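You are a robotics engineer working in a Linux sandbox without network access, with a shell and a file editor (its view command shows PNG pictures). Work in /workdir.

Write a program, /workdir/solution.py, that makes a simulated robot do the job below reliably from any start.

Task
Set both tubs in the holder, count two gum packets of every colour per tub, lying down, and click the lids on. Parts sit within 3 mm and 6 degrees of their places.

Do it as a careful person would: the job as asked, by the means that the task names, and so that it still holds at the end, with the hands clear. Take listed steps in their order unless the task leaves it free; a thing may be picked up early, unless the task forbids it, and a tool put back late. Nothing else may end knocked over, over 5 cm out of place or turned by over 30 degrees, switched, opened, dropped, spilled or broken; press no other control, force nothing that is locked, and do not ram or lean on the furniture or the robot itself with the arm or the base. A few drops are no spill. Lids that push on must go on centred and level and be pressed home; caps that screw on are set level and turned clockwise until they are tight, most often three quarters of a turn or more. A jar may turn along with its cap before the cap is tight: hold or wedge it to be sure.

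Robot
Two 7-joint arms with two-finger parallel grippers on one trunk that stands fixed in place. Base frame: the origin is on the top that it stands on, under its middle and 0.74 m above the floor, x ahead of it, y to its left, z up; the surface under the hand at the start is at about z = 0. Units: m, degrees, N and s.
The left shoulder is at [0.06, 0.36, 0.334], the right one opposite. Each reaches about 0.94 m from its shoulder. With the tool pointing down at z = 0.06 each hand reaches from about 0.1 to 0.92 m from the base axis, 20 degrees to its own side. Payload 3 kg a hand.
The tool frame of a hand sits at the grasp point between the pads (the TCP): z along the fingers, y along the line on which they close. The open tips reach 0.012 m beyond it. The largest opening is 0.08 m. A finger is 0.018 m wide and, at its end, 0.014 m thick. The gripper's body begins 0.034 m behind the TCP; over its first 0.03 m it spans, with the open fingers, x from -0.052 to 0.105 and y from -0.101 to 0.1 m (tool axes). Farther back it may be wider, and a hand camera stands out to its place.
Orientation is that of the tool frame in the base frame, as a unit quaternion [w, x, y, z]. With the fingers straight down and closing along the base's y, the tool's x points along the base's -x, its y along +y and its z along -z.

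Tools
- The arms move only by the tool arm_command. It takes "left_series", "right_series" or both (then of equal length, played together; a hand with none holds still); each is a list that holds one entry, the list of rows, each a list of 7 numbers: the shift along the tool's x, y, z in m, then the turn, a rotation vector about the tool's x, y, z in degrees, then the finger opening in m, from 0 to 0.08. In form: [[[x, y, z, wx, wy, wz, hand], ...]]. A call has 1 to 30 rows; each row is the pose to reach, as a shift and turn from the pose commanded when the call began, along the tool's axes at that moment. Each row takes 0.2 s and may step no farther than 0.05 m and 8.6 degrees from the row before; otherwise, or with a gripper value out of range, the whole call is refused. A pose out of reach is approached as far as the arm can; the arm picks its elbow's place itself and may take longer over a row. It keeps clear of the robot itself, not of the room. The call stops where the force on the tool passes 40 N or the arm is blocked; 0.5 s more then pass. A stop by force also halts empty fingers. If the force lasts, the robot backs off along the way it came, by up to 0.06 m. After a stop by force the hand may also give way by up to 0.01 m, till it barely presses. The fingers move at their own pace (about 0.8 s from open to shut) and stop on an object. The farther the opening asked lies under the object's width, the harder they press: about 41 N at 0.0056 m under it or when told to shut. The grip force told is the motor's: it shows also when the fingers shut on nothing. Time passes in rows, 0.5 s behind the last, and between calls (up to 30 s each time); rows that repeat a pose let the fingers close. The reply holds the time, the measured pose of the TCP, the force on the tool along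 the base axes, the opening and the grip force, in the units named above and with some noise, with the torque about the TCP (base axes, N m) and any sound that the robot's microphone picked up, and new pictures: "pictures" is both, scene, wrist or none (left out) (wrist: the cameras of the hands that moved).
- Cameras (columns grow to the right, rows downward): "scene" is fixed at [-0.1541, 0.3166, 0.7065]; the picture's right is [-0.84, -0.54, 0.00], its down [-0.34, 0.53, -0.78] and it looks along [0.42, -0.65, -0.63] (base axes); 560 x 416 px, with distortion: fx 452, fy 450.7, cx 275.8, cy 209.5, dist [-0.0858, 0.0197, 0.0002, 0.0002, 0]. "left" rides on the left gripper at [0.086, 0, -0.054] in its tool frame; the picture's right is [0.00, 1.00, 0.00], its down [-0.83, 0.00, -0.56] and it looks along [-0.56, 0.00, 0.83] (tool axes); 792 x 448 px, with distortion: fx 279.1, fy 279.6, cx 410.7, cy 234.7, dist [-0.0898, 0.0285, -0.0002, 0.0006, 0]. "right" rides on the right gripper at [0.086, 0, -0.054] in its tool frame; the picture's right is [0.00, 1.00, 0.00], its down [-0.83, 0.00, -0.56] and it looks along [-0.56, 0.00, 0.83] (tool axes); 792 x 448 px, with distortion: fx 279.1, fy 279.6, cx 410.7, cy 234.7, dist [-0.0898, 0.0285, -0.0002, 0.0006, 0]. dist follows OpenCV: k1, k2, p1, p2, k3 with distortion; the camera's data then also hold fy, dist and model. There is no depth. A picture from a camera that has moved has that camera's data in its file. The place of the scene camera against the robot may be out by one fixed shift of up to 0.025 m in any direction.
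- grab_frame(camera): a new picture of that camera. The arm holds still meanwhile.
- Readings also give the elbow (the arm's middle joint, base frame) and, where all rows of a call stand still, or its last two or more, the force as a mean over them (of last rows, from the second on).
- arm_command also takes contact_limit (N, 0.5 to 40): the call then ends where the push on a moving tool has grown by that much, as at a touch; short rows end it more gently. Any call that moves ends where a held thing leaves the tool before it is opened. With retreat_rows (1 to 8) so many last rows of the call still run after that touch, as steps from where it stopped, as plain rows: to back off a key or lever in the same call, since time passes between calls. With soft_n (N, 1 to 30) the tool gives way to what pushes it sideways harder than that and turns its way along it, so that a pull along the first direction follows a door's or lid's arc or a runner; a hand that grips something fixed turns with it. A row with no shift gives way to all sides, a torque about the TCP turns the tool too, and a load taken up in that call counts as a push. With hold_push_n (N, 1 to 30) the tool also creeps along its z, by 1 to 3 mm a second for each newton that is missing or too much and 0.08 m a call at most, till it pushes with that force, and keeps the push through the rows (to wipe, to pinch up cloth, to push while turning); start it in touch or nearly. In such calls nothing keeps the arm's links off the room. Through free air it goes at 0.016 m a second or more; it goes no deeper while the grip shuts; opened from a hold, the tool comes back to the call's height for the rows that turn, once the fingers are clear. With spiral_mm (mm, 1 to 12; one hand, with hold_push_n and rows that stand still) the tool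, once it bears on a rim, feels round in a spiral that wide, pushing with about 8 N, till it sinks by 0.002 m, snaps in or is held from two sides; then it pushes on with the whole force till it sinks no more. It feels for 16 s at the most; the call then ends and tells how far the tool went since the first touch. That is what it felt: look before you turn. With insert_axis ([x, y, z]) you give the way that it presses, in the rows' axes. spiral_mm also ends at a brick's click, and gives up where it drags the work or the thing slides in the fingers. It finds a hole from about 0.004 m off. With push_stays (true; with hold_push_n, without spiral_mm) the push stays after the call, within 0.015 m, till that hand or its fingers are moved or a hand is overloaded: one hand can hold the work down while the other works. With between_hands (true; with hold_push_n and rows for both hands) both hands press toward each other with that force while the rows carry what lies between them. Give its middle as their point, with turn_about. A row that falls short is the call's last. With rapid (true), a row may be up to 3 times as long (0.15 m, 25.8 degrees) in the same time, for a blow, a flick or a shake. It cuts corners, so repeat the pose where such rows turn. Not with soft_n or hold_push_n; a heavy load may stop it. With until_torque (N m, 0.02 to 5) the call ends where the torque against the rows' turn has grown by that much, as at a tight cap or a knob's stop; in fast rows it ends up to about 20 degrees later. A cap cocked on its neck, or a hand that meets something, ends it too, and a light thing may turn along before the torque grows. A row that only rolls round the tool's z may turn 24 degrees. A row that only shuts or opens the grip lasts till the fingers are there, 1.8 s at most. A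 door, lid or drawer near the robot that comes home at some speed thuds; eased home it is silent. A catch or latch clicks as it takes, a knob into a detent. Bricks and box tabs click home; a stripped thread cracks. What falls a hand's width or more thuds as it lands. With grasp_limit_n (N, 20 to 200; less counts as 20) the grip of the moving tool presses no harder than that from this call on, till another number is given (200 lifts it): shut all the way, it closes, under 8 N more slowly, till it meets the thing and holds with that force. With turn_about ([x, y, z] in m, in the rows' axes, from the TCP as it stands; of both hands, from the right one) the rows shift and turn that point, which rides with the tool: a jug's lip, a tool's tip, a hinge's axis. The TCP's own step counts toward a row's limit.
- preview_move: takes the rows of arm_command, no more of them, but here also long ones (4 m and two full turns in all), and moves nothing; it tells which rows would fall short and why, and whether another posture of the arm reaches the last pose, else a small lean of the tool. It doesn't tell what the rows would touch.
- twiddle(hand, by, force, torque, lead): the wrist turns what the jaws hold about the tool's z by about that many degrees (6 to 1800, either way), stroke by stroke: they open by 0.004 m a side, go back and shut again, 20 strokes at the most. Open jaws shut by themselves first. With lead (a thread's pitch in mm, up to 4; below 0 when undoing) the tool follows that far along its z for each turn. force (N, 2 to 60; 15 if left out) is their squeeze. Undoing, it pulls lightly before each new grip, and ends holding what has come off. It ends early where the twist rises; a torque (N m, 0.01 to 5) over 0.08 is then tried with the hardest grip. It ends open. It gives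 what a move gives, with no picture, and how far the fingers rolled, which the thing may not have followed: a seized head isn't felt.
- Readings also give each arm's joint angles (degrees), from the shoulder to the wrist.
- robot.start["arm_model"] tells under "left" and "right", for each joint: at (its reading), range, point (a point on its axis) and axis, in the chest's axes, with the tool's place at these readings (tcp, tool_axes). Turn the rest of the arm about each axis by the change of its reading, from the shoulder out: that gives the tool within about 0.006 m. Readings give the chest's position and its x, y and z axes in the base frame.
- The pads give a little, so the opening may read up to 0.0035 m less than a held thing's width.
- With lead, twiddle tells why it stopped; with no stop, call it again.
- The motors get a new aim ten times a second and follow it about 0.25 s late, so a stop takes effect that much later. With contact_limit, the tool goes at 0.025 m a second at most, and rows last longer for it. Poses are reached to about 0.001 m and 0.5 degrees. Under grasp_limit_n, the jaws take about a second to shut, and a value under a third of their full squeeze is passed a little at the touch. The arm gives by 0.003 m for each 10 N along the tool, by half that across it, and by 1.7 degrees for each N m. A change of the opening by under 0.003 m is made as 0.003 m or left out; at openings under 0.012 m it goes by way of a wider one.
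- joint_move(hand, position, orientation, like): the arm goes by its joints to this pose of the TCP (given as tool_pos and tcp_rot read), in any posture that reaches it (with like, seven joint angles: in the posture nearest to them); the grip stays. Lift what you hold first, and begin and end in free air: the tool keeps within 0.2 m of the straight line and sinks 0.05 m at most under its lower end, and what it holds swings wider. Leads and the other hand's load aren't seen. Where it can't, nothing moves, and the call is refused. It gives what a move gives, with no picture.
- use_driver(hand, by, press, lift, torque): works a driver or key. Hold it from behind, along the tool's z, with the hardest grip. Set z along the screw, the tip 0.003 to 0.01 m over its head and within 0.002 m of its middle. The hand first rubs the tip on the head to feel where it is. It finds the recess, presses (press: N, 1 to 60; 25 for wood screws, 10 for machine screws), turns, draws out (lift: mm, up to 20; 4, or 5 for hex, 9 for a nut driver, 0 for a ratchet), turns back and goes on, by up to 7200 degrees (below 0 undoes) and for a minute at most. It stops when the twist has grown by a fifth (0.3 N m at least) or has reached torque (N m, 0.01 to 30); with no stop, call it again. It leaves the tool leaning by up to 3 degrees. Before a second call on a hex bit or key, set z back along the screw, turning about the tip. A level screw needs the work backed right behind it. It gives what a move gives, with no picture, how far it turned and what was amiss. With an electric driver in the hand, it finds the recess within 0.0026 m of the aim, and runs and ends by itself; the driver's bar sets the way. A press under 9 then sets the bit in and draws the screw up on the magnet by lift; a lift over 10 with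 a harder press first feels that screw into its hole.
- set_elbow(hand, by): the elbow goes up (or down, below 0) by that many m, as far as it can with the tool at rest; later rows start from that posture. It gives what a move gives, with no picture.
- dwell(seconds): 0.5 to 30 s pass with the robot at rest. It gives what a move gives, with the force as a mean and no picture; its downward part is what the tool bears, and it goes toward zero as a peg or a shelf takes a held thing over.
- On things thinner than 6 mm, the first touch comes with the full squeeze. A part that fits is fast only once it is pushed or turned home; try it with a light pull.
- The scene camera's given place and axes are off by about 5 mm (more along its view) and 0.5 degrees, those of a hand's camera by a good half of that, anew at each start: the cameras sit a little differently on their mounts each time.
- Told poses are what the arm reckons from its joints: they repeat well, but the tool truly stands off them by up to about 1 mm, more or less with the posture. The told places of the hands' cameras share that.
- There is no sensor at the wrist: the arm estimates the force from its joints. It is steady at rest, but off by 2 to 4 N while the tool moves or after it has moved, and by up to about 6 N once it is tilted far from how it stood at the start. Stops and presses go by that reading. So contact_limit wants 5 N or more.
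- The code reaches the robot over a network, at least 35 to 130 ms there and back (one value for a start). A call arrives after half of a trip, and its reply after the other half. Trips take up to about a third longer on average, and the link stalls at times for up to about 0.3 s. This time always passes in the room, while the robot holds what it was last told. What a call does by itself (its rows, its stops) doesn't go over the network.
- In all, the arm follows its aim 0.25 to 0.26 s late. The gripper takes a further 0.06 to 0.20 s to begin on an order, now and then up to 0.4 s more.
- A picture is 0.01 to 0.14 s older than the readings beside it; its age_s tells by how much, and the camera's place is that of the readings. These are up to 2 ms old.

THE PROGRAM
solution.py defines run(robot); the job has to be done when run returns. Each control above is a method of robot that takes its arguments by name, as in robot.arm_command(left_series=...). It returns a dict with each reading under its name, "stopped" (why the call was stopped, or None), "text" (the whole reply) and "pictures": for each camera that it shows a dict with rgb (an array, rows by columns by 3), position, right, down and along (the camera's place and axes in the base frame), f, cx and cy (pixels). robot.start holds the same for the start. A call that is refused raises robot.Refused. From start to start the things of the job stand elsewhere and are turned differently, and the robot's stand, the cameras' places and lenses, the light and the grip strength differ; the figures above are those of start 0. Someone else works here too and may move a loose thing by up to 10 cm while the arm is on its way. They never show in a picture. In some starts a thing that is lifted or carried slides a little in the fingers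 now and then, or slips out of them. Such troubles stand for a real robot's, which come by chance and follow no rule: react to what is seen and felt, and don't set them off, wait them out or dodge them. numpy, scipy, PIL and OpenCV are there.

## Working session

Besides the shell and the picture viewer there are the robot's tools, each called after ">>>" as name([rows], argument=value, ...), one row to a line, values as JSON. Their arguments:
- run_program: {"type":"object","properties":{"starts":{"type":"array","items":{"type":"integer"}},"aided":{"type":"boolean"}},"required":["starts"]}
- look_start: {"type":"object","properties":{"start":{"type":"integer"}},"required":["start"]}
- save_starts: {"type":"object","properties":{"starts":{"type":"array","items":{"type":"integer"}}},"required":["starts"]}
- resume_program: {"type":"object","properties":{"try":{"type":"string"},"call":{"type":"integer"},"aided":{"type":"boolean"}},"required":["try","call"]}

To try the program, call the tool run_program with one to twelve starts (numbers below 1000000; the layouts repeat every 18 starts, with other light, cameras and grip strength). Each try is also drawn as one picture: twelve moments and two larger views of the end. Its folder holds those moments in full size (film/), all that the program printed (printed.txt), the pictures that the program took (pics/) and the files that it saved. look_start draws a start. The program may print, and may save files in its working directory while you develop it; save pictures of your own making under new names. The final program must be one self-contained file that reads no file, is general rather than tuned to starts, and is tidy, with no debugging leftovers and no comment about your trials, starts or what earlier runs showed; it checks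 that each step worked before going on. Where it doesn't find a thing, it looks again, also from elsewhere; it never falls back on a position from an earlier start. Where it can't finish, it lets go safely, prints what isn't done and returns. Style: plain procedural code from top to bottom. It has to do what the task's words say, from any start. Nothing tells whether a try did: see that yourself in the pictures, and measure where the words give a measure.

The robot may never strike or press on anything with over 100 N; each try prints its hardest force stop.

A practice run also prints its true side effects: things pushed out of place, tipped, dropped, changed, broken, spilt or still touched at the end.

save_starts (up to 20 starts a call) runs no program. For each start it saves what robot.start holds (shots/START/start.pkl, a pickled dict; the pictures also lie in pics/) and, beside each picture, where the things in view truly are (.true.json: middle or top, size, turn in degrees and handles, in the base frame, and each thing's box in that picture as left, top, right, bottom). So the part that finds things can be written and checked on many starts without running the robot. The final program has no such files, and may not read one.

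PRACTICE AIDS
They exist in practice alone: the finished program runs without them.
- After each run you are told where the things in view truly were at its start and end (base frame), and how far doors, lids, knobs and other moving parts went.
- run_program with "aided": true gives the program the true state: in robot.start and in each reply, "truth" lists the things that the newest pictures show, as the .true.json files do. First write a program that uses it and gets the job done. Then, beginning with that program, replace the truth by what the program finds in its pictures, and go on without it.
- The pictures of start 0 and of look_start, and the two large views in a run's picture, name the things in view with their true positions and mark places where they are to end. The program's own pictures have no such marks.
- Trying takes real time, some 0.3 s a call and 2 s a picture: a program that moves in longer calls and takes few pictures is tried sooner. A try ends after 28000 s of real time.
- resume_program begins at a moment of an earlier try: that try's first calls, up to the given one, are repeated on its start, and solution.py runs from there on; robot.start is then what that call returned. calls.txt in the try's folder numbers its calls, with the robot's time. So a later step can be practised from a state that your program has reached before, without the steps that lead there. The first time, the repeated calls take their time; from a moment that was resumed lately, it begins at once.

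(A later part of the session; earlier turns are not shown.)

>>> run_program(starts=[180,181,182,183,184,185,186,187,188,189,190,191], aided=true)

```text
start 180: the program ran to its end; ended at 438 s after 191 calls; force stops 0; side effects: none; picture: runs/021_start180/film.png
truly, at the start (base frame, m): thick gum packet middle [0.167, -0.552, 0.019], turned 23.0 degrees; thick gum packet middle [0.185, -0.594, 0.019], turned 23.0 degrees; thick gum packet middle [0.313, -0.121, 0.019], turned -1.0 degrees; thick gum packet middle [0.392, -0.03, 0.019], turned -1.0 degrees; thick gum packet middle [0.391, -0.076, 0.019], turned -1.0 degrees; thick gum packet middle [0.391, -0.122, 0.019], turned -1.0 degrees; thick gum packet middle [0.315, 0.017, 0.019], turned -1.0 degrees; thick gum packet middle [0.314, -0.029, 0.019], turned -1.0 degrees; clear gum tub middle [0.418, -0.436, 0.033], turned 5.0 degrees; thick gum packet middle [0.222, -0.679, 0.019], turned 23.0 degrees; thick gum packet middle [0.294, -0.648, 0.019], turned 23.0 degrees; thick gum packet middle [0.239, -0.521, 0.019], turned 23.0 degrees; thick gum packet middle [0.257, -0.563, 0.019], turned 23.0 degrees; thick gum packet middle [0.204, -0.637, 0.019], turned 23.0 degrees; thick gum packet middle [0.275, -0.606, 0.019], turned 23.0 degrees; thick gum packet middle [0.313, -0.075, 0.019], turned -1.0 degrees
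truly, at the end (base frame, m): clear gum tub middle [0.383, -0.185, 0.039], turned 81.0 degrees; thick gum packet middle [0.167, -0.552, 0.019], turned 23.0 degrees; thick gum packet middle [0.185, -0.594, 0.019], turned 23.0 degrees; thick gum packet middle [0.313, -0.121, 0.019], turned -1.0 degrees; thick gum packet middle [0.392, -0.03, 0.019], turned -1.0 degrees; thick gum packet middle [0.391, -0.076, 0.019], turned -1.0 degrees; thick gum packet middle [0.391, -0.122, 0.019], turned -1.0 degrees; thick gum packet middle [0.315, 0.017, 0.019], turned -1.0 degrees; thick gum packet middle [0.314, -0.029, 0.019], turned -1.0 degrees; clear gum tub middle [0.418, -0.436, 0.033], turned 5.0 degrees; thick gum packet middle [0.222, -0.679, 0.019], turned 23.0 degrees; thick gum packet middle [0.294, -0.648, 0.019], turned 23.0 degrees; thick gum packet middle [0.239, -0.521, 0.019], turned 23.0 degrees; thick gum packet middle [0.257, -0.563, 0.019], turned 23.0 degrees; thick gum packet middle [0.204, -0.637, 0.019], turned 23.0 degrees; thick gum packet middle [0.275, -0.606, 0.019], turned 23.0 degrees
Not done: a tub is not in the holder; nothing is packed
calls 191 pics 72 real 397s cpu 40s setbacks 7 ['80 the tub is not in the left hand', '94 a tub is not where it was', '109 a tub is not where it was', '129 a tub is not where it was']

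start 181: the program ran to its end; ended at 641 s after 296 calls; force stops 0; side effects: none; picture: runs/021_start181/film.png
truly, at the start (base frame, m): clear gum tub middle [0.426, 0.146, 0.033], turned -165.0 degrees; thick gum packet middle [0.256, -0.291, 0.019], turned 36.0 degrees; thick gum packet middle [0.283, -0.328, 0.019], turned 36.0 degrees; thick gum packet middle [0.226, 0.19, 0.019], turned 2.0 degrees; thick gum packet middle [0.3, 0.285, 0.019], turned 2.0 degrees; thick gum packet middle [0.302, 0.239, 0.019], turned 2.0 degrees; thick gum packet middle [0.304, 0.193, 0.019], turned 2.0 degrees; thick gum packet middle [0.221, 0.328, 0.019], turned 2.0 degrees; thick gum packet middle [0.222, 0.282, 0.019], turned 2.0 degrees; clear gum tub middle [0.495, -0.058, 0.033], turned -81.0 degrees; thick gum packet middle [0.338, -0.402, 0.019], turned 36.0 degrees; thick gum packet middle [0.401, -0.356, 0.019], turned 36.0 degrees; thick gum packet middle [0.319, -0.245, 0.019], turned 36.0 degrees; thick gum packet middle [0.346, -0.282, 0.019], turned 36.0 degrees; thick gum packet middle [0.311, -0.365, 0.019], turned 36.0 degrees; thick gum packet middle [0.373, -0.319, 0.019], turned 36.0 degrees
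truly, at the end (base frame, m): thick gum packet middle [0.256, -0.291, 0.019], turned 36.0 degrees; thick gum packet middle [0.283, -0.328, 0.019], turned 36.0 degrees; thick gum packet middle [0.221, 0.328, 0.019], turned 2.0 degrees; clear gum tub middle [0.157, -0.22, 0.029], turned -42.0 degrees; thick gum packet middle [0.338, -0.402, 0.019], turned 36.0 degrees; thick gum packet middle [0.401, -0.356, 0.019], turned 36.0 degrees; thick gum packet middle [0.318, -0.245, 0.019], turned 35.0 degrees; thick gum packet middle [0.346, -0.282, 0.019], turned 36.0 degrees; thick gum packet middle [0.311, -0.365, 0.019], turned 36.0 degrees; thick gum packet middle [0.373, -0.319, 0.019], turned 36.0 degrees; lollipop middle [0.289, 0.672, 0.053], turned -16.0 degrees; black tree stand middle [0.325, 0.81, 0.077], turned -90.0 degrees; lollipop middle [0.29, 0.618, 0.053], turned 21.0 degrees
Not done: a tub is not in the holder; nothing is packed
calls 296 pics 101 real 554s cpu 60s setbacks 7 ['75 the tub is not in the right hand', '134 the tub is not in the right hand', '202 the tub is not in the right hand', '230 the tub is not in the left hand']

start 182: the program ran to its end; ended at 350 s after 173 calls; force stops 0; side effects: none; picture: runs/021_start182/film.png
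truly, at the start (base frame, m): clear gum tub middle [0.524, 0.272, 0.033], turned 173.0 degrees; thick gum packet middle [0.33, -0.244, 0.019], turned -36.0 degrees; thick gum packet middle [0.303, -0.282, 0.019], turned -36.0 degrees; thick gum packet middle [0.239, 0.216, 0.019], turned -11.0 degrees; thick gum packet middle [0.334, 0.291, 0.019], turned -11.0 degrees; thick gum packet middle [0.325, 0.245, 0.019], turned -11.0 degrees; thick gum packet middle [0.316, 0.2, 0.019], turned -11.0 degrees; thick gum packet middle [0.266, 0.351, 0.019], turned -11.0 degrees; thick gum packet middle [0.257, 0.306, 0.019], turned -11.0 degrees; clear gum tub middle [0.428, -0.064, 0.033], turned 151.0 degrees; thick gum packet middle [0.25, -0.357, 0.019], turned -36.0 degrees; thick gum packet middle [0.314, -0.402, 0.019], turned -36.0 degrees; thick gum packet middle [0.394, -0.29, 0.019], turned -36.0 degrees; thick gum packet middle [0.367, -0.327, 0.019], turned -36.0 degrees; thick gum packet middle [0.277, -0.319, 0.019], turned -36.0 degrees; thick gum packet middle [0.34, -0.365, 0.019], turned -36.0 degrees
truly, at the end (base frame, m): clear gum tub middle [0.321, 0.023, 0.041], turned 90.0 degrees; thick gum packet middle [0.33, -0.244, 0.019], turned -36.0 degrees; thick gum packet middle [0.303, -0.282, 0.019], turned -36.0 degrees; thick gum packet middle [0.239, 0.216, 0.019], turned -11.0 degrees; thick gum packet middle [0.334, 0.291, 0.019], turned -11.0 degrees; thick gum packet middle [0.325, 0.245, 0.019], turned -11.0 degrees; thick gum packet middle [0.316, 0.2, 0.019], turned -11.0 degrees; thick gum packet middle [0.266, 0.351, 0.019], turned -11.0 degrees; thick gum packet middle [0.257, 0.306, 0.019], turned -11.0 degrees; clear gum tub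 middle [0.321, -0.081, 0.041], turned -90.0 degrees; thick gum packet middle [0.25, -0.357, 0.019], turned -36.0 degrees; thick gum packet middle [0.314, -0.402, 0.019], turned -36.0 degrees; thick gum packet middle [0.394, -0.29, 0.019], turned -36.0 degrees; thick gum packet middle [0.367, -0.327, 0.019], turned -36.0 degrees; thick gum packet middle [0.277, -0.319, 0.019], turned -36.0 degrees; thick gum packet middle [0.34, -0.365, 0.019], turned -36.0 degrees
Both tubs are filled and closed.
calls 173 pics 45 real 348s cpu 22s setbacks 1 ['84 the tub is not in the left hand']

start 183: the program ran to its end; ended at 729 s after 367 calls; force stops 0; side effects: none; picture: runs/021_start183/film.png
truly, at the start (base frame, m): clear gum tub middle [0.062, 0.151, 0.033], turned -113.0 degrees; thick gum packet middle [0.396, -0.075, 0.019], turned 2.0 degrees; thick gum packet middle [0.398, -0.121, 0.019], turned 2.0 degrees; thick gum packet middle [0.308, 0.259, 0.019], turned -2.0 degrees; thick gum packet middle [0.388, 0.349, 0.019], turned -2.0 degrees; thick gum packet middle [0.387, 0.303, 0.019], turned -2.0 degrees; thick gum packet middle [0.386, 0.257, 0.019], turned -2.0 degrees; thick gum packet middle [0.312, 0.397, 0.019], turned -2.0 degrees; thick gum packet middle [0.31, 0.351, 0.019], turned -2.0 degrees; clear gum tub middle [0.204, -0.35, 0.033], turned -12.0 degrees; thick gum packet middle [0.401, -0.213, 0.019], turned 2.0 degrees; thick gum packet middle [0.479, -0.21, 0.019], turned 2.0 degrees; thick gum packet middle [0.474, -0.072, 0.019], turned 2.0 degrees; thick gum packet middle [0.476, -0.118, 0.019], turned 2.0 degrees; thick gum packet middle [0.399, -0.167, 0.019], turned 2.0 degrees; thick gum packet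 middle [0.477, -0.164, 0.019], turned 2.0 degrees
truly, at the end (base frame, m): clear gum tub middle [0.32, 0.019, 0.041], turned 90.0 degrees; thick gum packet middle [0.396, -0.075, 0.019], turned 2.0 degrees; thick gum packet middle [0.398, -0.121, 0.019], turned 2.0 degrees; clear gum tub middle [0.319, 0.122, 0.041], turned 90.0 degrees; thick gum packet middle [0.401, -0.213, 0.019], turned 2.0 degrees; thick gum packet middle [0.479, -0.21, 0.019], turned 2.0 degrees; thick gum packet middle [0.474, -0.072, 0.019], turned 2.0 degrees; thick gum packet middle [0.476, -0.118, 0.019], turned 2.0 degrees; thick gum packet middle [0.399, -0.167, 0.019], turned 2.0 degrees; thick gum packet middle [0.477, -0.164, 0.019], turned 2.0 degrees; red tub lid middle [0.32, 0.019, 0.076], turned -90.0 degrees; red tub lid middle [0.319, 0.122, 0.077], turned -90.0 degrees; lollipop middle [0.29, 0.772, 0.053], turned -16.0 degrees; lollipop middle [0.291, 0.718, 0.053], turned 21.0 degrees; lollipop middle [0.291, 0.664, 0.053], turned 21.0 degrees; lollipop middle [0.289, 0.612, 0.053], turned 58.0 degrees
Both tubs are filled and closed.
calls 367 pics 98 real 635s cpu 53s setbacks 6 ['144 the lid is not in the right hand', '191 the lid is not in the left hand', '215 the lid is not in the left hand', '240 the lid is not in the left hand']

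start 184: the program ran to its end; ended at 468 s after 246 calls; force stops 0; side effects: none; picture: runs/021_start184/film.png
truly, at the start (base frame, m): clear gum tub middle [0.588, 0.257, 0.033], turned 28.0 degrees; thick gum packet middle [0.294, -0.197, 0.019], turned -13.0 degrees; thick gum packet middle [0.283, -0.242, 0.019], turned -13.0 degrees; thick gum packet middle [0.184, 0.182, 0.019], turned -29.0 degrees; thick gum packet middle [0.251, 0.303, 0.019], turned -29.0 degrees; thick gum packet middle [0.228, 0.263, 0.019], turned -29.0 degrees; clear gum tub middle [0.416, 0.022, 0.033], turned -107.0 degrees; thick gum packet middle [0.262, -0.332, 0.019], turned -13.0 degrees; thick gum packet middle [0.338, -0.349, 0.019], turned -13.0 degrees; thick gum packet middle [0.369, -0.215, 0.019], turned -13.0 degrees; thick gum packet middle [0.359, -0.26, 0.019], turned -13.0 degrees; thick gum packet middle [0.273, -0.287, 0.019], turned -13.0 degrees; thick gum packet middle [0.349, -0.305, 0.019], turned -13.0 degrees; thick gum packet middle [0.206, 0.223, 0.019], turned -29.0 degrees; thick gum packet middle [0.319, 0.265, 0.019], turned -29.0 degrees; red tub lid middle [0.582, 0.382, 0.008], turned -40.0 degrees
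truly, at the end (base frame, m): clear gum tub middle [0.319, -0.081, 0.041], turned -90.0 degrees; thick gum packet middle [0.294, -0.197, 0.019], turned -13.0 degrees; thick gum packet middle [0.283, -0.242, 0.019], turned -13.0 degrees; thick gum packet middle [0.251, 0.303, 0.019], turned -29.0 degrees; clear gum tub middle [0.32, 0.022, 0.041], turned -90.0 degrees; thick gum packet middle [0.262, -0.332, 0.019], turned -13.0 degrees; thick gum packet middle [0.338, -0.349, 0.019], turned -13.0 degrees; thick gum packet middle [0.369, -0.215, 0.019], turned -13.0 degrees; thick gum packet middle [0.359, -0.26, 0.019], turned -13.0 degrees; thick gum packet middle [0.273, -0.287, 0.019], turned -13.0 degrees; thick gum packet middle [0.349, -0.305, 0.019], turned -13.0 degrees; red tub lid middle [0.319, -0.081, 0.076], turned -90.0 degrees; red tub lid middle [0.32, 0.022, 0.076], turned -90.0 degrees; lollipop middle [0.289, 0.946, 0.053], turned -53.0 degrees; lollipop middle [0.29, 1.0, 0.053], turned -16.0 degrees; lollipop middle [0.29, 0.672, 0.053], turned -16.0 degrees
Both tubs are filled and closed.
calls 246 pics 64 real 435s cpu 30s setbacks 3 ['109 the tub is not in the left hand', '130 a tub is not where it was', '155 the tub is not in the left hand']

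start 185: the program ran to its end; ended at 362 s after 177 calls; force stops 0; side effects: none; picture: runs/021_start185/film.png
truly, at the start (base frame, m): clear gum tub middle [0.362, 0.022, 0.033], turned -7.0 degrees; thick gum packet middle [0.208, -0.215, 0.019], turned -10.0 degrees; thick gum packet middle [0.2, -0.261, 0.019], turned -10.0 degrees; thick gum packet middle [0.254, 0.156, 0.019], turned 1.0 degrees; thick gum packet middle [0.331, 0.249, 0.019], turned 1.0 degrees; thick gum packet middle [0.331, 0.203, 0.019], turned 1.0 degrees; thick gum packet middle [0.332, 0.157, 0.019], turned 1.0 degrees; thick gum packet middle [0.252, 0.294, 0.019], turned 1.0 degrees; thick gum packet middle [0.253, 0.248, 0.019], turned 1.0 degrees; clear gum tub middle [0.473, -0.271, 0.033], turned -84.0 degrees; thick gum packet middle [0.184, -0.351, 0.019], turned -10.0 degrees; thick gum packet middle [0.261, -0.365, 0.019], turned -10.0 degrees; thick gum packet middle [0.285, -0.229, 0.019], turned -10.0 degrees; thick gum packet middle [0.277, -0.274, 0.019], turned -10.0 degrees; thick gum packet middle [0.192, -0.306, 0.019], turned -10.0 degrees; thick gum packet middle [0.269, -0.319, 0.019], turned -10.0 degrees
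truly, at the end (base frame, m): clear gum tub middle [0.27, 0.022, 0.041], turned -90.0 degrees; thick gum packet middle [0.208, -0.215, 0.019], turned -10.0 degrees; thick gum packet middle [0.2, -0.261, 0.019], turned -10.0 degrees; thick gum packet middle [0.254, 0.156, 0.019], turned 1.0 degrees; thick gum packet middle [0.331, 0.249, 0.019], turned 1.0 degrees; thick gum packet middle [0.331, 0.203, 0.019], turned 1.0 degrees; thick gum packet middle [0.332, 0.157, 0.019], turned 1.0 degrees; thick gum packet middle [0.252, 0.294, 0.019], turned 1.0 degrees; thick gum packet middle [0.253, 0.248, 0.019], turned 1.0 degrees; clear gum tub middle [0.27, -0.082, 0.041], turned -89.0 degrees; thick gum packet middle [0.184, -0.351, 0.019], turned -10.0 degrees; thick gum packet middle [0.261, -0.365, 0.019], turned -10.0 degrees; thick gum packet middle [0.285, -0.229, 0.019], turned -10.0 degrees; thick gum packet middle [0.277, -0.274, 0.019], turned -10.0 degrees; thick gum packet middle [0.192, -0.306, 0.019], turned -10.0 degrees; thick gum packet middle [0.269, -0.319, 0.019], turned -10.0 degrees
Not done: a lid is not on
calls 177 pics 53 real 367s cpu 31s setbacks 8 ['100 the lid is not in the right hand', '173 no lid can be reached', '173 no lid can be reached', '173 no lid can be reached']

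start 186: the program ran to its end; ended at 728 s after 327 calls; force stops 0; side effects: none; picture: runs/021_start186/film.png
truly, at the start (base frame, m): clear gum tub middle [0.441, -0.207, 0.033], turned -133.0 degrees; thick gum packet middle [0.142, -0.211, 0.019], turned -25.0 degrees; thick gum packet middle [0.252, -0.161, 0.019], turned -25.0 degrees; thick gum packet middle [0.233, -0.202, 0.019], turned -25.0 degrees; thick gum packet middle [0.213, -0.244, 0.019], turned -25.0 degrees; thick gum packet middle [0.201, -0.086, 0.019], turned -25.0 degrees; thick gum packet middle [0.182, -0.127, 0.019], turned -25.0 degrees; clear gum tub middle [0.417, -0.377, 0.033], turned -3.0 degrees; thick gum packet middle [0.244, -0.685, 0.019], turned 37.0 degrees; thick gum packet middle [0.306, -0.639, 0.019], turned 37.0 degrees; thick gum packet middle [0.224, -0.528, 0.019], turned 37.0 degrees; thick gum packet middle [0.252, -0.565, 0.019], turned 37.0 degrees; thick gum packet middle [0.279, -0.602, 0.019], turned 37.0 degrees; thick gum packet middle [0.162, -0.169, 0.019], turned -25.0 degrees; thick gum packet middle [0.272, -0.119, 0.019], turned -25.0 degrees; red tub lid middle [0.421, 0.069, 0.008], turned -124.0 degrees
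truly, at the end (base frame, m): clear gum tub middle [0.32, -0.277, 0.041], turned 90.0 degrees; thick gum packet middle [0.142, -0.211, 0.019], turned -25.0 degrees; thick gum packet middle [0.252, -0.161, 0.019], turned -25.0 degrees; thick gum packet middle [0.233, -0.202, 0.019], turned -25.0 degrees; thick gum packet middle [0.213, -0.244, 0.019], turned -25.0 degrees; thick gum packet middle [0.201, -0.086, 0.019], turned -25.0 degrees; thick gum packet middle [0.182, -0.127, 0.019], turned -25.0 degrees; clear gum tub middle [0.32, -0.381, 0.041], turned -90.0 degrees; thick gum packet middle [0.244, -0.685, 0.019], turned 37.0 degrees; thick gum packet middle [0.306, -0.639, 0.019], turned 37.0 degrees; thick gum packet middle [0.224, -0.528, 0.019], turned 37.0 degrees; thick gum packet middle [0.252, -0.565, 0.019], turned 37.0 degrees; thick gum packet middle [0.279, -0.602, 0.019], turned 37.0 degrees; thick gum packet middle [0.162, -0.169, 0.019], turned -25.0 degrees; thick gum packet middle [0.272, -0.119, 0.019], turned -25.0 degrees; red tub lid middle [0.351, -0.064, 0.008], turned 64.0 degrees
Not done: a lid is not on
calls 327 pics 105 real 610s cpu 62s setbacks 14 ['66 a tub is not where it was', '81 a tub has been moved', '124 the lid is not in the left hand', '148 the lid is not in the left hand']

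start 187: the program ran to its end; ended at 1238 s after 526 calls; force stops 0; side effects: none; picture: runs/021_start187/film.png
truly, at the start (base frame, m): clear gum tub middle [0.408, -0.415, 0.033], turned 99.0 degrees; thick gum packet middle [0.231, -0.575, 0.019], turned -26.0 degrees; thick gum packet middle [0.211, -0.616, 0.019], turned -26.0 degrees; thick gum packet middle [0.263, -0.259, 0.019], turned 24.0 degrees; thick gum packet middle [0.298, -0.143, 0.019], turned 24.0 degrees; thick gum packet middle [0.316, -0.185, 0.019], turned 24.0 degrees; thick gum packet middle [0.335, -0.227, 0.019], turned 24.0 degrees; thick gum packet middle [0.208, -0.132, 0.019], turned 24.0 degrees; thick gum packet middle [0.226, -0.174, 0.019], turned 24.0 degrees; clear gum tub middle [0.45, -0.664, 0.033], turned -17.0 degrees; thick gum packet middle [0.171, -0.699, 0.019], turned -26.0 degrees; thick gum packet middle [0.241, -0.733, 0.019], turned -26.0 degrees; thick gum packet middle [0.302, -0.609, 0.019], turned -26.0 degrees; thick gum packet middle [0.281, -0.65, 0.019], turned -26.0 degrees; thick gum packet middle [0.191, -0.657, 0.019], turned -26.0 degrees; thick gum packet middle [0.261, -0.692, 0.019], turned -26.0 degrees
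truly, at the end (base frame, m): clear gum tub middle [0.321, -0.377, 0.041], turned 90.0 degrees; thick gum packet middle [0.231, -0.575, 0.019], turned -26.0 degrees; thick gum packet middle [0.211, -0.616, 0.019], turned -26.0 degrees; thick gum packet middle [0.263, -0.259, 0.019], turned 24.0 degrees; thick gum packet middle [0.298, -0.143, 0.019], turned 24.0 degrees; thick gum packet middle [0.316, -0.185, 0.019], turned 24.0 degrees; thick gum packet middle [0.335, -0.227, 0.019], turned 24.0 degrees; thick gum packet middle [0.208, -0.132, 0.019], turned 24.0 degrees; thick gum packet middle [0.226, -0.174, 0.019], turned 24.0 degrees; clear gum tub middle [0.321, -0.481, 0.041], turned -90.0 degrees; thick gum packet middle [0.241, -0.733, 0.019], turned -26.0 degrees; thick gum packet middle [0.302, -0.609, 0.019], turned -26.0 degrees; thick gum packet middle [0.281, -0.65, 0.019], turned -26.0 degrees; thick gum packet middle [0.261, -0.692, 0.019], turned -26.0 degrees; thick gum packet middle [0.245, -0.216, 0.019], turned 24.0 degrees; thick gum packet middle [0.279, -0.101, 0.019], turned 24.0 degrees
Not done: a lid is not on
calls 526 pics 150 real 949s cpu 89s setbacks 12 ['114 a tub is not where it was', '170 the lid is not in the left hand', '194 the lid is not in the left hand', '222 the lid is not in the right hand']

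start 188: the program ran to its end; ended at 434 s after 197 calls; force stops 0; side effects: none; picture: runs/021_start188/film.png
truly, at the start (base frame, m): clear gum tub middle [0.45, -0.51, 0.033], turned -120.0 degrees; thick gum packet middle [0.131, -0.622, 0.019], turned 36.0 degrees; thick gum packet middle [0.159, -0.659, 0.019], turned 36.0 degrees; thick gum packet middle [0.193, -0.269, 0.019], turned 21.0 degrees; thick gum packet middle [0.233, -0.155, 0.019], turned 21.0 degrees; thick gum packet middle [0.25, -0.198, 0.019], turned 21.0 degrees; thick gum packet middle [0.266, -0.241, 0.019], turned 21.0 degrees; thick gum packet middle [0.16, -0.183, 0.019], turned 21.0 degrees; clear gum tub middle [0.41, -0.668, 0.033], turned -77.0 degrees; thick gum packet middle [0.213, -0.734, 0.019], turned 36.0 degrees; thick gum packet middle [0.276, -0.687, 0.019], turned 36.0 degrees; thick gum packet middle [0.194, -0.576, 0.019], turned 36.0 degrees; thick gum packet middle [0.222, -0.613, 0.019], turned 36.0 degrees; thick gum packet middle [0.186, -0.696, 0.019], turned 36.0 degrees; thick gum packet middle [0.249, -0.65, 0.019], turned 36.0 degrees; thick gum packet middle [0.177, -0.226, 0.019], turned 21.0 degrees
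truly, at the end (base frame, m): clear gum tub middle [0.32, -0.482, 0.041], turned -90.0 degrees; thick gum packet middle [0.131, -0.622, 0.019], turned 36.0 degrees; thick gum packet middle [0.158, -0.659, 0.019], turned 36.0 degrees; thick gum packet middle [0.193, -0.269, 0.019], turned 21.0 degrees; thick gum packet middle [0.233, -0.155, 0.019], turned 21.0 degrees; thick gum packet middle [0.25, -0.198, 0.019], turned 21.0 degrees; thick gum packet middle [0.266, -0.241, 0.019], turned 21.0 degrees; thick gum packet middle [0.144, -0.14, 0.019], turned 21.0 degrees; thick gum packet middle [0.16, -0.183, 0.019], turned 21.0 degrees; clear gum tub middle [0.315, -0.61, 0.036], turned 1.0 degrees; thick gum packet middle [0.212, -0.734, 0.019], turned 36.0 degrees; thick gum packet middle [0.275, -0.688, 0.019], turned 36.0 degrees; thick gum packet middle [0.194, -0.576, 0.019], turned 36.0 degrees; thick gum packet middle [0.221, -0.613, 0.019], turned 36.0 degrees; thick gum packet middle [0.185, -0.697, 0.019], turned 36.0 degrees; thick gum packet middle [0.248, -0.651, 0.019], turned 36.0 degrees
Not done: a tub is not in the holder; nothing is packed
calls 197 pics 65 real 411s cpu 48s setbacks 9 ['72 the tub is not in the right hand', '96 the tub is not in the right hand', '136 the tub is not in the right hand', '152 a tub is not where it was']

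start 189: the program ran to its end; ended at 646 s after 310 calls; force stops 0; side effects: none; picture: runs/021_start189/film.png
truly, at the start (base frame, m): clear gum tub middle [0.466, -0.131, 0.033], turned 139.0 degrees; thick gum packet middle [0.291, -0.319, 0.019], turned 0.0 degrees; thick gum packet middle [0.291, -0.365, 0.019], turned 0.0 degrees; thick gum packet middle [0.224, 0.108, 0.019], turned -9.0 degrees; thick gum packet middle [0.315, 0.187, 0.019], turned -9.0 degrees; thick gum packet middle [0.308, 0.142, 0.019], turned -9.0 degrees; thick gum packet middle [0.301, 0.096, 0.019], turned -9.0 degrees; thick gum packet middle [0.244, 0.244, 0.019], turned -9.0 degrees; thick gum packet middle [0.238, 0.199, 0.019], turned -9.0 degrees; clear gum tub middle [0.188, -0.539, 0.033], turned 164.0 degrees; thick gum packet middle [0.291, -0.457, 0.019], turned 0.0 degrees; thick gum packet middle [0.369, -0.457, 0.019], turned 0.0 degrees; thick gum packet middle [0.369, -0.319, 0.019], turned 0.0 degrees; thick gum packet middle [0.369, -0.365, 0.019], turned 0.0 degrees; thick gum packet middle [0.291, -0.411, 0.019], turned 0.0 degrees; thick gum packet middle [0.369, -0.411, 0.019], turned 0.0 degrees
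truly, at the end (base frame, m): clear gum tub middle [0.319, -0.077, 0.041], turned 90.0 degrees; thick gum packet middle [0.291, -0.319, 0.019], turned 0.0 degrees; thick gum packet middle [0.291, -0.365, 0.019], turned 0.0 degrees; thick gum packet middle [0.224, 0.108, 0.019], turned -9.0 degrees; thick gum packet middle [0.315, 0.187, 0.019], turned -9.0 degrees; thick gum packet middle [0.308, 0.142, 0.019], turned -9.0 degrees; thick gum packet middle [0.301, 0.096, 0.019], turned -9.0 degrees; thick gum packet middle [0.244, 0.244, 0.019], turned -9.0 degrees; thick gum packet middle [0.238, 0.199, 0.019], turned -9.0 degrees; clear gum tub middle [0.32, -0.182, 0.041], turned -90.0 degrees; thick gum packet middle [0.291, -0.457, 0.019], turned 0.0 degrees; thick gum packet middle [0.369, -0.457, 0.019], turned 0.0 degrees; thick gum packet middle [0.369, -0.319, 0.019], turned 0.0 degrees; thick gum packet middle [0.369, -0.365, 0.019], turned 0.0 degrees; thick gum packet middle [0.291, -0.411, 0.019], turned 0.0 degrees; thick gum packet middle [0.369, -0.411, 0.019], turned 0.0 degrees
Not done: a lid is not on; a lid is not on
calls 310 pics 109 real 566s cpu 53s setbacks 14 ['100 the lid is not in the right hand', '147 the lid is not in the right hand', '164 the right hand was held up', '170 the right hand was held up']

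start 190: the program ran to its end; ended at 1336 s after 517 calls; force stops 0; side effects: none; picture: runs/021_start190/film.png
truly, at the start (base frame, m): clear gum tub middle [0.482, 0.265, 0.033], turned 39.0 degrees; thick gum packet middle [0.208, -0.293, 0.019], turned -7.0 degrees; thick gum packet middle [0.202, -0.338, 0.019], turned -7.0 degrees; thick gum packet middle [0.28, 0.017, 0.019], turned 25.0 degrees; thick gum packet middle [0.312, 0.133, 0.019], turned 25.0 degrees; thick gum packet middle [0.332, 0.091, 0.019], turned 25.0 degrees; thick gum packet middle [0.351, 0.049, 0.019], turned 25.0 degrees; thick gum packet middle [0.222, 0.142, 0.019], turned 25.0 degrees; thick gum packet middle [0.242, 0.1, 0.019], turned 25.0 degrees; clear gum tub middle [0.432, -0.248, 0.033], turned 5.0 degrees; thick gum packet middle [0.192, -0.43, 0.019], turned -7.0 degrees; thick gum packet middle [0.269, -0.439, 0.019], turned -7.0 degrees; thick gum packet middle [0.285, -0.302, 0.019], turned -7.0 degrees; thick gum packet middle [0.28, -0.347, 0.019], turned -7.0 degrees; thick gum packet middle [0.197, -0.384, 0.019], turned -7.0 degrees; thick gum packet middle [0.275, -0.393, 0.019], turned -7.0 degrees
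truly, at the end (base frame, m): clear gum tub middle [0.321, -0.182, 0.041], turned -90.0 degrees; thick gum packet middle [0.208, -0.293, 0.019], turned -7.0 degrees; thick gum packet middle [0.202, -0.338, 0.019], turned -7.0 degrees; thick gum packet middle [0.28, 0.017, 0.019], turned 25.0 degrees; thick gum packet middle [0.312, 0.133, 0.019], turned 25.0 degrees; thick gum packet middle [0.332, 0.091, 0.019], turned 25.0 degrees; thick gum packet middle [0.351, 0.049, 0.019], turned 25.0 degrees; thick gum packet middle [0.222, 0.142, 0.019], turned 25.0 degrees; thick gum packet middle [0.242, 0.1, 0.019], turned 25.0 degrees; clear gum tub middle [0.321, -0.078, 0.041], turned -90.0 degrees; thick gum packet middle [0.192, -0.43, 0.019], turned -7.0 degrees; thick gum packet middle [0.269, -0.439, 0.019], turned -7.0 degrees; thick gum packet middle [0.285, -0.302, 0.019], turned -7.0 degrees; thick gum packet middle [0.28, -0.347, 0.019], turned -7.0 degrees; thick gum packet middle [0.197, -0.384, 0.019], turned -7.0 degrees; thick gum packet middle [0.275, -0.393, 0.019], turned -7.0 degrees
Not done: a lid is not on; a lid is not on
calls 517 pics 116 real 1192s cpu 66s setbacks 14 ['104 the lid is not in the left hand', '131 the lid is not in the right hand', '156 the lid is not in the right hand', '216 a lid is lost']

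start 191: the program ran to its end; ended at 455 s after 219 calls; force stops 0; side effects: none; picture: runs/021_start191/film.png
truly, at the start (base frame, m): clear gum tub middle [0.403, 0.188, 0.033], turned 33.0 degrees; thick gum packet middle [0.268, -0.248, 0.019], turned -7.0 degrees; thick gum packet middle [0.263, -0.293, 0.019], turned -7.0 degrees; thick gum packet middle [0.17, 0.142, 0.019], turned -8.0 degrees; thick gum packet middle [0.261, 0.222, 0.019], turned -8.0 degrees; thick gum packet middle [0.254, 0.176, 0.019], turned -8.0 degrees; thick gum packet middle [0.248, 0.131, 0.019], turned -8.0 degrees; thick gum packet middle [0.191, 0.279, 0.019], turned -8.0 degrees; thick gum packet middle [0.184, 0.233, 0.019], turned -8.0 degrees; clear gum tub middle [0.194, -0.029, 0.033], turned 40.0 degrees; thick gum packet middle [0.252, -0.385, 0.019], turned -7.0 degrees; thick gum packet middle [0.329, -0.394, 0.019], turned -7.0 degrees; thick gum packet middle [0.346, -0.257, 0.019], turned -7.0 degrees; thick gum packet middle [0.34, -0.303, 0.019], turned -7.0 degrees; thick gum packet middle [0.257, -0.339, 0.019], turned -7.0 degrees; thick gum packet middle [0.335, -0.348, 0.019], turned -7.0 degrees
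truly, at the end (base frame, m): clear gum tub middle [0.287, 0.021, 0.049], turned -74.0 degrees; thick gum packet middle [0.268, -0.248, 0.019], turned -7.0 degrees; thick gum packet middle [0.263, -0.293, 0.019], turned -7.0 degrees; thick gum packet middle [0.17, 0.142, 0.019], turned -8.0 degrees; thick gum packet middle [0.261, 0.222, 0.019], turned -8.0 degrees; thick gum packet middle [0.254, 0.176, 0.019], turned -8.0 degrees; thick gum packet middle [0.248, 0.131, 0.019], turned -8.0 degrees; thick gum packet middle [0.191, 0.279, 0.019], turned -8.0 degrees; thick gum packet middle [0.184, 0.233, 0.019], turned -8.0 degrees; clear gum tub middle [0.387, -0.078, 0.041], turned -89.0 degrees; thick gum packet middle [0.252, -0.385, 0.019], turned -7.0 degrees; thick gum packet middle [0.329, -0.394, 0.019], turned -7.0 degrees; thick gum packet middle [0.346, -0.257, 0.019], turned -7.0 degrees; thick gum packet middle [0.34, -0.303, 0.019], turned -7.0 degrees; thick gum packet middle [0.257, -0.339, 0.019], turned -7.0 degrees; thick gum packet middle [0.335, -0.348, 0.019], turned -7.0 degrees
Not done: a tub is not in the holder; nothing is packed
calls 219 pics 77 real 412s cpu 38s setbacks 7 ['76 the tub is not in the right hand', '100 the tub is not in the right hand', '126 the tub is not in the right hand', '140 a tub is not where it was']
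```

```bash
cd /workdir; for s in 180 181 182 183 184 185 186 187 188 189 190 191; do echo "--- $s"; grep -E "== DROP|  lies|== found|!!!!!" runs/021_start$s/log.txt | sed -E 's/np.float64//g' | cut -c1-200; done
```

```text
--- 180
== DROP tub back 0.028
     lies [([0.331, -0.189, 0.04], 103.0, 90), ([0.418, -0.436, 0.033], 5.0, 0)]
!!!!! Setback: the tub is not in the left hand
== found tub (0.3368 -0.1953 0.0054 y99.8) tilt 14 0.63 err[0.8 -0.3 -2.5 mm -3.2 deg tilt 90] 2s
!!!!! Setback: a tub is not where it was
== found tub (0.3389 -0.1953 0.0086 y99.4) tilt 18 0.64 err[2.5 2.2 0.0 mm -3.6 deg tilt 90] 3s
!!!!! Setback: a tub is not where it was
== found tub (0.3331 -0.1934 0.0031 y105.0) tilt 11 0.65 err[1.8 2.2 -4.6 mm 2.0 deg tilt 90] 3s
!!!!! Setback: a tub is not where it was
== found tub (0.3857 -0.1829 0.0053 y84.0) tilt 12 0.72 err[1.3 8.6 -1.4 mm 3.0 deg tilt 90] 2s
!!!!! Setback: a tub is not where it was
== found tub (0.3872 -0.1927 0.0064 y80.7) tilt 14 0.58 err[1.9 -0.1 -0.5 mm -0.3 deg tilt 90] 2s
!!!!! Setback: a tub is not where it was
== found tub (0.3851 -0.1927 0.0067 y81.3) tilt 16 0.53 err[3.9 1.0 -0.6 mm 0.3 deg tilt 90] 2s
!!!!! Setback: a tub is not where it was
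== found tub (0.3851 -0.1954 0.0035 y80.2) tilt 14 0.61 err[-0.3 -2.6 -3.5 mm -0.8 deg tilt 90] 2s
!!!!! Not done: a tub is not in the holder; nothing is packed
--- 181
== DROP tub back 0.102
     lies [([0.499, 0.045, 0.029], 115.0, 90), ([0.495, -0.058, 0.033], -81.0, 0)]
!!!!! Setback: the tub is not in the right hand
== found tub (0.5110 0.0498 0.0000 y115.7) tilt 0 0.73 err[12.0 4.8 4.0 mm 0.7 deg tilt 90] 6s
== DROP tub back 0.057
     lies [([0.499, 0.045, 0.029], 115.0, 90), ([0.406, -0.245, 0.039], -16.0, 90)]
!!!!! Setback: the tub is not in the right hand
== found tub (0.4046 -0.2573 0.0029 y136.3) tilt 13 0.71 err[-3.7 -5.4 -3.9 mm -27.7 deg tilt 90] 9s
== DROP tub back 0.029
     lies [([0.499, 0.045, 0.029], 115.0, 90), ([0.253, -0.201, 0.033], -179.0, 0)]
!!!!! Setback: the tub is not in the right hand
== found tub (0.2490 -0.2012 0.0000 y0.5) tilt 0 0.58 err[-4.0 -0.2 0.0 mm -0.5 deg tilt 0] 3s
== DROP tub back 0.131
     lies [([0.499, 0.045, 0.029], 115.0, 90), ([0.157, -0.22, 0.029], -42.0, 90)]
!!!!! Setback: the tub is not in the left hand
== found tub (0.1565 -0.2349 -0.0122 y139.3) tilt 11 0.56 err[0.4 -8.7 -8.8 mm 1.3 deg tilt 90] 2s
!!!!! Setback: a tub is not where it was
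== found tub (0.1520 -0.2307 -0.0124 y139.2) tilt 7 0.61 err[-8.7 -11.8 -8.6 mm 1.2 deg tilt 90] 2s
!!!!! Setback: a tub is not where it was
== found tub (0.1516 -0.2281 -0.0099 y129.5) tilt 8 0.65 err[-6.2 -3.6 -6.2 mm -8.5 deg tilt 90] 2s
!!!!! Setback: a tub is not where it was
== found tub (0.1511 -0.2379 -0.0089 y139.6) tilt 9 0.64 err[-6.5 -13.0 -5.2 mm 1.6 deg tilt 90] 2s
!!!!! Not done: a tub is not in the holder; nothing is packed
--- 182
== DROP tub back 0.135
     lies [([0.321, 0.022, 0.041], 90.0, 0), ([0.456, -0.077, 0.033], -89.0, 0)]
!!!!! Setback: the tub is not in the left hand
== found tub (0.4550 -0.0785 0.0000 y91.0) tilt 0 0.54 err[-1.0 -1.5 0.0 mm 0.0 deg tilt 0] 3s
!!!!! Both tubs are filled and closed.
--- 183
== DROP lid back 0.000
     lies []
!!!!! Setback: the lid is not in the right hand
== found lid (0.3190 0.1227 0.0685 y90.2) tilt 1 0.86  2s
== DROP lid back 0.150
     lies []
!!!!! Setback: the lid is not in the left hand
== found lid (0.4424 0.1728 0.0000 y123.3) tilt 0 0.92  2s
== DROP lid back 0.057
     lies []
!!!!! Setback: the lid is not in the left hand
== found lid (0.4572 0.1481 0.0000 y154.7) tilt 0 0.89  2s
== DROP lid back 0.122
     lies []
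!!!!! Setback: the lid is not in the left hand
== found lid (0.4352 0.1375 0.0000 y80.5) tilt 0 0.93  2s
== DROP lid back 0.015
     lies []
!!!!! Setback: the lid is not in the left hand
== found lid (0.3468 0.0145 0.0726 y96.1) tilt 1 0.67  2s
== DROP lid back 0.045
     lies []
!!!!! Setback: the lid is not in the left hand
== found lid (0.3966 0.0070 0.0000 y84.1) tilt 0 0.71  2s
!!!!! Both tubs are filled and closed.
--- 184
== DROP tub back 0.082
     lies [([0.435, -0.02, 0.029], 38.0, 90), ([0.321, 0.021, 0.041], -90.0, 0)]
!!!!! Setback: the tub is not in the left hand
== found tub (0.4449 -0.0122 -0.0017 y42.0) tilt 11 0.62 err[6.4 2.8 1.7 mm 4.0 deg tilt 90] 3s
!!!!! Setback: a tub is not where it was
== found tub (0.4593 -0.0281 0.0000 y167.3) tilt 0 0.47 err[3.3 -1.1 0.0 mm 0.3 deg tilt 0] 3s
== DROP tub back 0.000
     lies [([0.316, -0.08, 0.052], -73.0, 15), ([0.321, 0.021, 0.041], -90.0, 0)]
!!!!! Setback: the tub is not in the left hand
== found tub (0.3097 -0.0755 0.0193 y107.7) tilt 14 0.68 err[0.6 0.2 -0.7 mm 0.7 deg tilt 15] 2s
!!!!! Both tubs are filled and closed.
--- 185
== DROP lid back 0.055
     lies []
!!!!! Setback: the lid is not in the right hand
== found lid (0.3760 -0.0880 -0.0121 y105.1) tilt 10 0.52  8s
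!!!!! Setback: no lid can be reached
!!!!! Setback: no lid can be reached
!!!!! Setback: no lid can be reached
!!!!! Setback: no lid can be reached
!!!!! Setback: no lid can be reached
!!!!! Setback: no lid can be reached
!!!!! Setback: no lid can be reached
!!!!! Not done: a lid is not on
--- 186
!!!!! Setback: a tub is not where it was
== found tub (0.4377 -0.2075 0.0000 y46.7) tilt 0 0.78 err[-3.3 -0.5 0.0 mm -0.3 deg tilt 0] 3s
!!!!! Setback: a tub has been moved
== DROP lid back 0.106
     lies []
!!!!! Setback: the lid is not in the left hand
== found lid (0.3618 -0.1336 0.0000 y88.3) tilt 0 0.93  2s
== DROP lid back 0.063
     lies []
!!!!! Setback: the lid is not in the left hand
== found lid (0.3485 -0.1721 0.0005 y101.0) tilt 5 0.92  2s
== DROP lid back 0.028
     lies []
!!!!! Setback: the lid is not in the left hand
== found lid (0.3500 -0.0654 -0.0064 y63.5) tilt 4 0.57  7s
!!!!! Setback: a lid is not where it was
!!!!! Setback: a lid is lost
!!!!! Setback: no lid can be reached
!!!!! Setback: no lid can be reached
!!!!! Setback: no lid can be reached
!!!!! Setback: no lid can be reached
!!!!! Setback: no lid can be reached
!!!!! Setback: no lid can be reached
!!!!! Setback: no lid can be reached
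!!!!! Not done: a lid is not on
--- 187
!!!!! Setback: a tub is not where it was
== found tub (0.4502 -0.4611 0.0000 y98.4) tilt 0 0.60 err[1.2 0.9 0.0 mm 0.4 deg tilt 0] 3s
== DROP lid back 0.154
     lies []
!!!!! Setback: the lid is not in the left hand
== found lid (0.4283 -0.1832 0.0000 y89.1) tilt 0 1.00  2s
== DROP lid back 0.055
     lies []
!!!!! Setback: the lid is not in the left hand
== found lid (0.3531 -0.2750 0.0002 y129.0) tilt 12 0.70  2s
== DROP lid back 0.056
     lies []
!!!!! Setback: the lid is not in the right hand
== found lid (0.3807 -0.5788 0.0000 y99.1) tilt 0 0.82  2s
!!!!! Setback: a lid is not where it was
== found lid (0.3530 -0.2749 -0.0010 y128.6) tilt 9 0.66  3s
!!!!! Setback: a lid is not where it was
== found lid (0.3543 -0.2754 0.0033 y128.9) tilt 12 0.65  16s
!!!!! Setback: no lid can be reached
!!!!! Setback: a lid is not where it was
== found lid (0.3532 -0.2754 0.0005 y129.0) tilt 11 0.68  2s
!!!!! Setback: a lid is not where it was
== found lid (0.3534 -0.2746 0.0004 y129.3) tilt 11 0.62  3s
!!!!! Setback: no lid can be reached
!!!!! Setback: a lid is not where it was
!!!!! Setback: a lid is lost
!!!!! Not done: a lid is not on
--- 188
== DROP tub back 0.048
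     lies [([0.45, -0.51, 0.033], -120.0, 0), ([0.365, -0.587, 0.033], -27.0, 0)]
!!!!! Setback: the tub is not in the right hand
== found tub (0.3671 -0.5883 0.0000 y155.1) tilt 0 0.65 err[2.1 -1.3 0.0 mm 2.1 deg tilt 0] 3s
== DROP tub back 0.076
     lies [([0.426, -0.501, 0.033], -87.0, 0), ([0.365, -0.587, 0.033], -27.0, 0)]
!!!!! Setback: the tub is not in the right hand
== found tub (0.4282 -0.5021 0.0000 y92.7) tilt 0 0.77 err[2.2 -1.1 0.0 mm -0.3 deg tilt 0] 2s
== DROP tub back 0.111
     lies [([0.32, -0.482, 0.041], -90.0, 0), ([0.315, -0.612, 0.036], 1.0, 75)]
!!!!! Setback: the tub is not in the right hand
== found tub (0.3141 -0.6047 0.0051 y4.4) tilt 6 0.58 err[-1.8 4.0 2.0 mm 3.4 deg tilt 75] 2s
!!!!! Setback: a tub is not where it was
== found tub (0.3160 -0.6253 0.0038 y1.2) tilt 21 0.60 err[-1.8 -1.7 -1.4 mm 0.2 deg tilt 75] 2s
!!!!! Setback: the right hand was held up
!!!!! Setback: the right hand was held up
!!!!! Setback: the right hand was held up
!!!!! Setback: the right hand was held up
!!!!! Setback: the right hand was held up
!!!!! Not done: a tub is not in the holder; nothing is packed
--- 189
== DROP lid back 0.040
     lies []
!!!!! Setback: the lid is not in the right hand
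== found lid (0.4323 -0.0998 -0.0080 y46.0) tilt 9 0.61  7s
== DROP lid back 0.127
     lies []
!!!!! Setback: the lid is not in the right hand
== found lid (0.4966 0.0057 0.0000 y96.8) tilt 0 0.92  2s
!!!!! Setback: the right hand was held up
!!!!! Setback: the right hand was held up
!!!!! Setback: a lid is not where it was
== found lid (0.4319 -0.1009 -0.0087 y47.6) tilt 5 0.60  2s
!!!!! Setback: the right hand was held up
!!!!! Setback: the right hand was held up
!!!!! Setback: a lid is not where it was
== found lid (0.4656 -0.1462 -0.0085 y26.6) tilt 7 0.63  7s
!!!!! Setback: the right hand was held up
!!!!! Setback: the right hand was held up
!!!!! Setback: the left hand was held up
!!!!! Setback: the left hand was held up
!!!!! Setback: the left hand was held up
!!!!! Setback: a lid is not where it was
== found lid (0.4656 -0.1463 -0.0084 y26.7) tilt 8 0.61  7s
!!!!! Not done: a lid is not on; a lid is not on
--- 190
== DROP lid back 0.101
     lies []
!!!!! Setback: the lid is not in the left hand
== found lid (0.5082 -0.0791 0.0000 y88.2) tilt 0 0.73  2s
== DROP lid back 0.012
     lies []
!!!!! Setback: the lid is not in the right hand
== found lid (0.3224 -0.0940 0.0724 y86.7) tilt 1 0.84  3s
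== DROP lid back 0.016
     lies []
!!!!! Setback: the lid is not in the right hand
!!!!! Setback: a lid is lost
== DROP lid back 0.080
     lies []
!!!!! Setback: the lid is not in the right hand
== found lid (0.4346 -0.0599 0.0000 y83.8) tilt 0 0.93  2s
!!!!! Setback: the lid does not go on
!!!!! Setback: the lid does not go on
== DROP lid back 0.000
     lies []
!!!!! Setback: the lid is not in the left hand
== found lid (0.2158 -0.0646 0.0000 y115.2) tilt 0 0.80  3s
!!!!! Setback: the lid does not go on
!!!!! Setback: the lid does not go on
!!!!! Setback: the lid does not go on
!!!!! Setback: the lid does not go on
!!!!! Setback: the lid does not go on
!!!!! Setback: the lid does not go on
!!!!! Not done: a lid is not on; a lid is not on
--- 191
== DROP tub back 0.000
     lies [([0.321, -0.081, 0.041], -90.0, 0), ([0.194, -0.029, 0.033], 40.0, 0)]
!!!!! Setback: the tub is not in the right hand
== found tub (0.3169 -0.0806 0.0083 y90.2) tilt 2 0.48 err[-2.7 0.3 0.3 mm 0.2 deg tilt 0] 1s
== DROP tub back 0.149
     lies [([0.387, 0.251, 0.029], 27.0, 90), ([0.194, -0.029, 0.033], 40.0, 0)]
!!!!! Setback: the tub is not in the right hand
== found tub (0.3926 0.2433 -0.0009 y27.3) tilt 14 0.55 err[1.2 -1.2 2.2 mm 0.3 deg tilt 90] 2s
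== DROP tub back 0.000
     lies [([0.387, 0.251, 0.029], 27.0, 90), ([0.387, -0.078, 0.041], -89.0, 116)]
!!!!! Setback: the tub is not in the right hand
== found tub (0.3784 -0.0702 -0.0006 y87.1) tilt 13 0.60 err[-2.7 3.8 -9.3 mm -3.9 deg tilt 116] 2s
!!!!! Setback: a tub is not where it was
== found tub (0.3799 -0.0712 0.0033 y96.0) tilt 11 0.60 err[-2.1 3.3 -5.3 mm 5.0 deg tilt 116] 3s
!!!!! Setback: a tub is not where it was
== found tub (0.3811 -0.0725 0.0047 y95.6) tilt 6 0.60 err[-4.3 2.8 -3.4 mm 4.6 deg tilt 116] 2s
!!!!! Setback: a tub is not where it was
== found tub (0.4050 0.2643 0.0000 y52.8) tilt 0 0.82 err[-1.0 0.3 0.0 mm -1.2 deg tilt 0] 2s
== DROP tub back 0.000
     lies [([0.287, 0.021, 0.049], -74.0, 90), ([0.387, -0.078, 0.041], -89.0, 116)]
!!!!! Setback: the tub is not in the right hand
== found tub (0.2833 0.0216 0.0116 y108.4) tilt 10 0.70 err[1.2 -2.8 -5.0 mm 2.4 deg tilt 90] 3s
!!!!! Not done: a tub is not in the holder; nothing is packed
```

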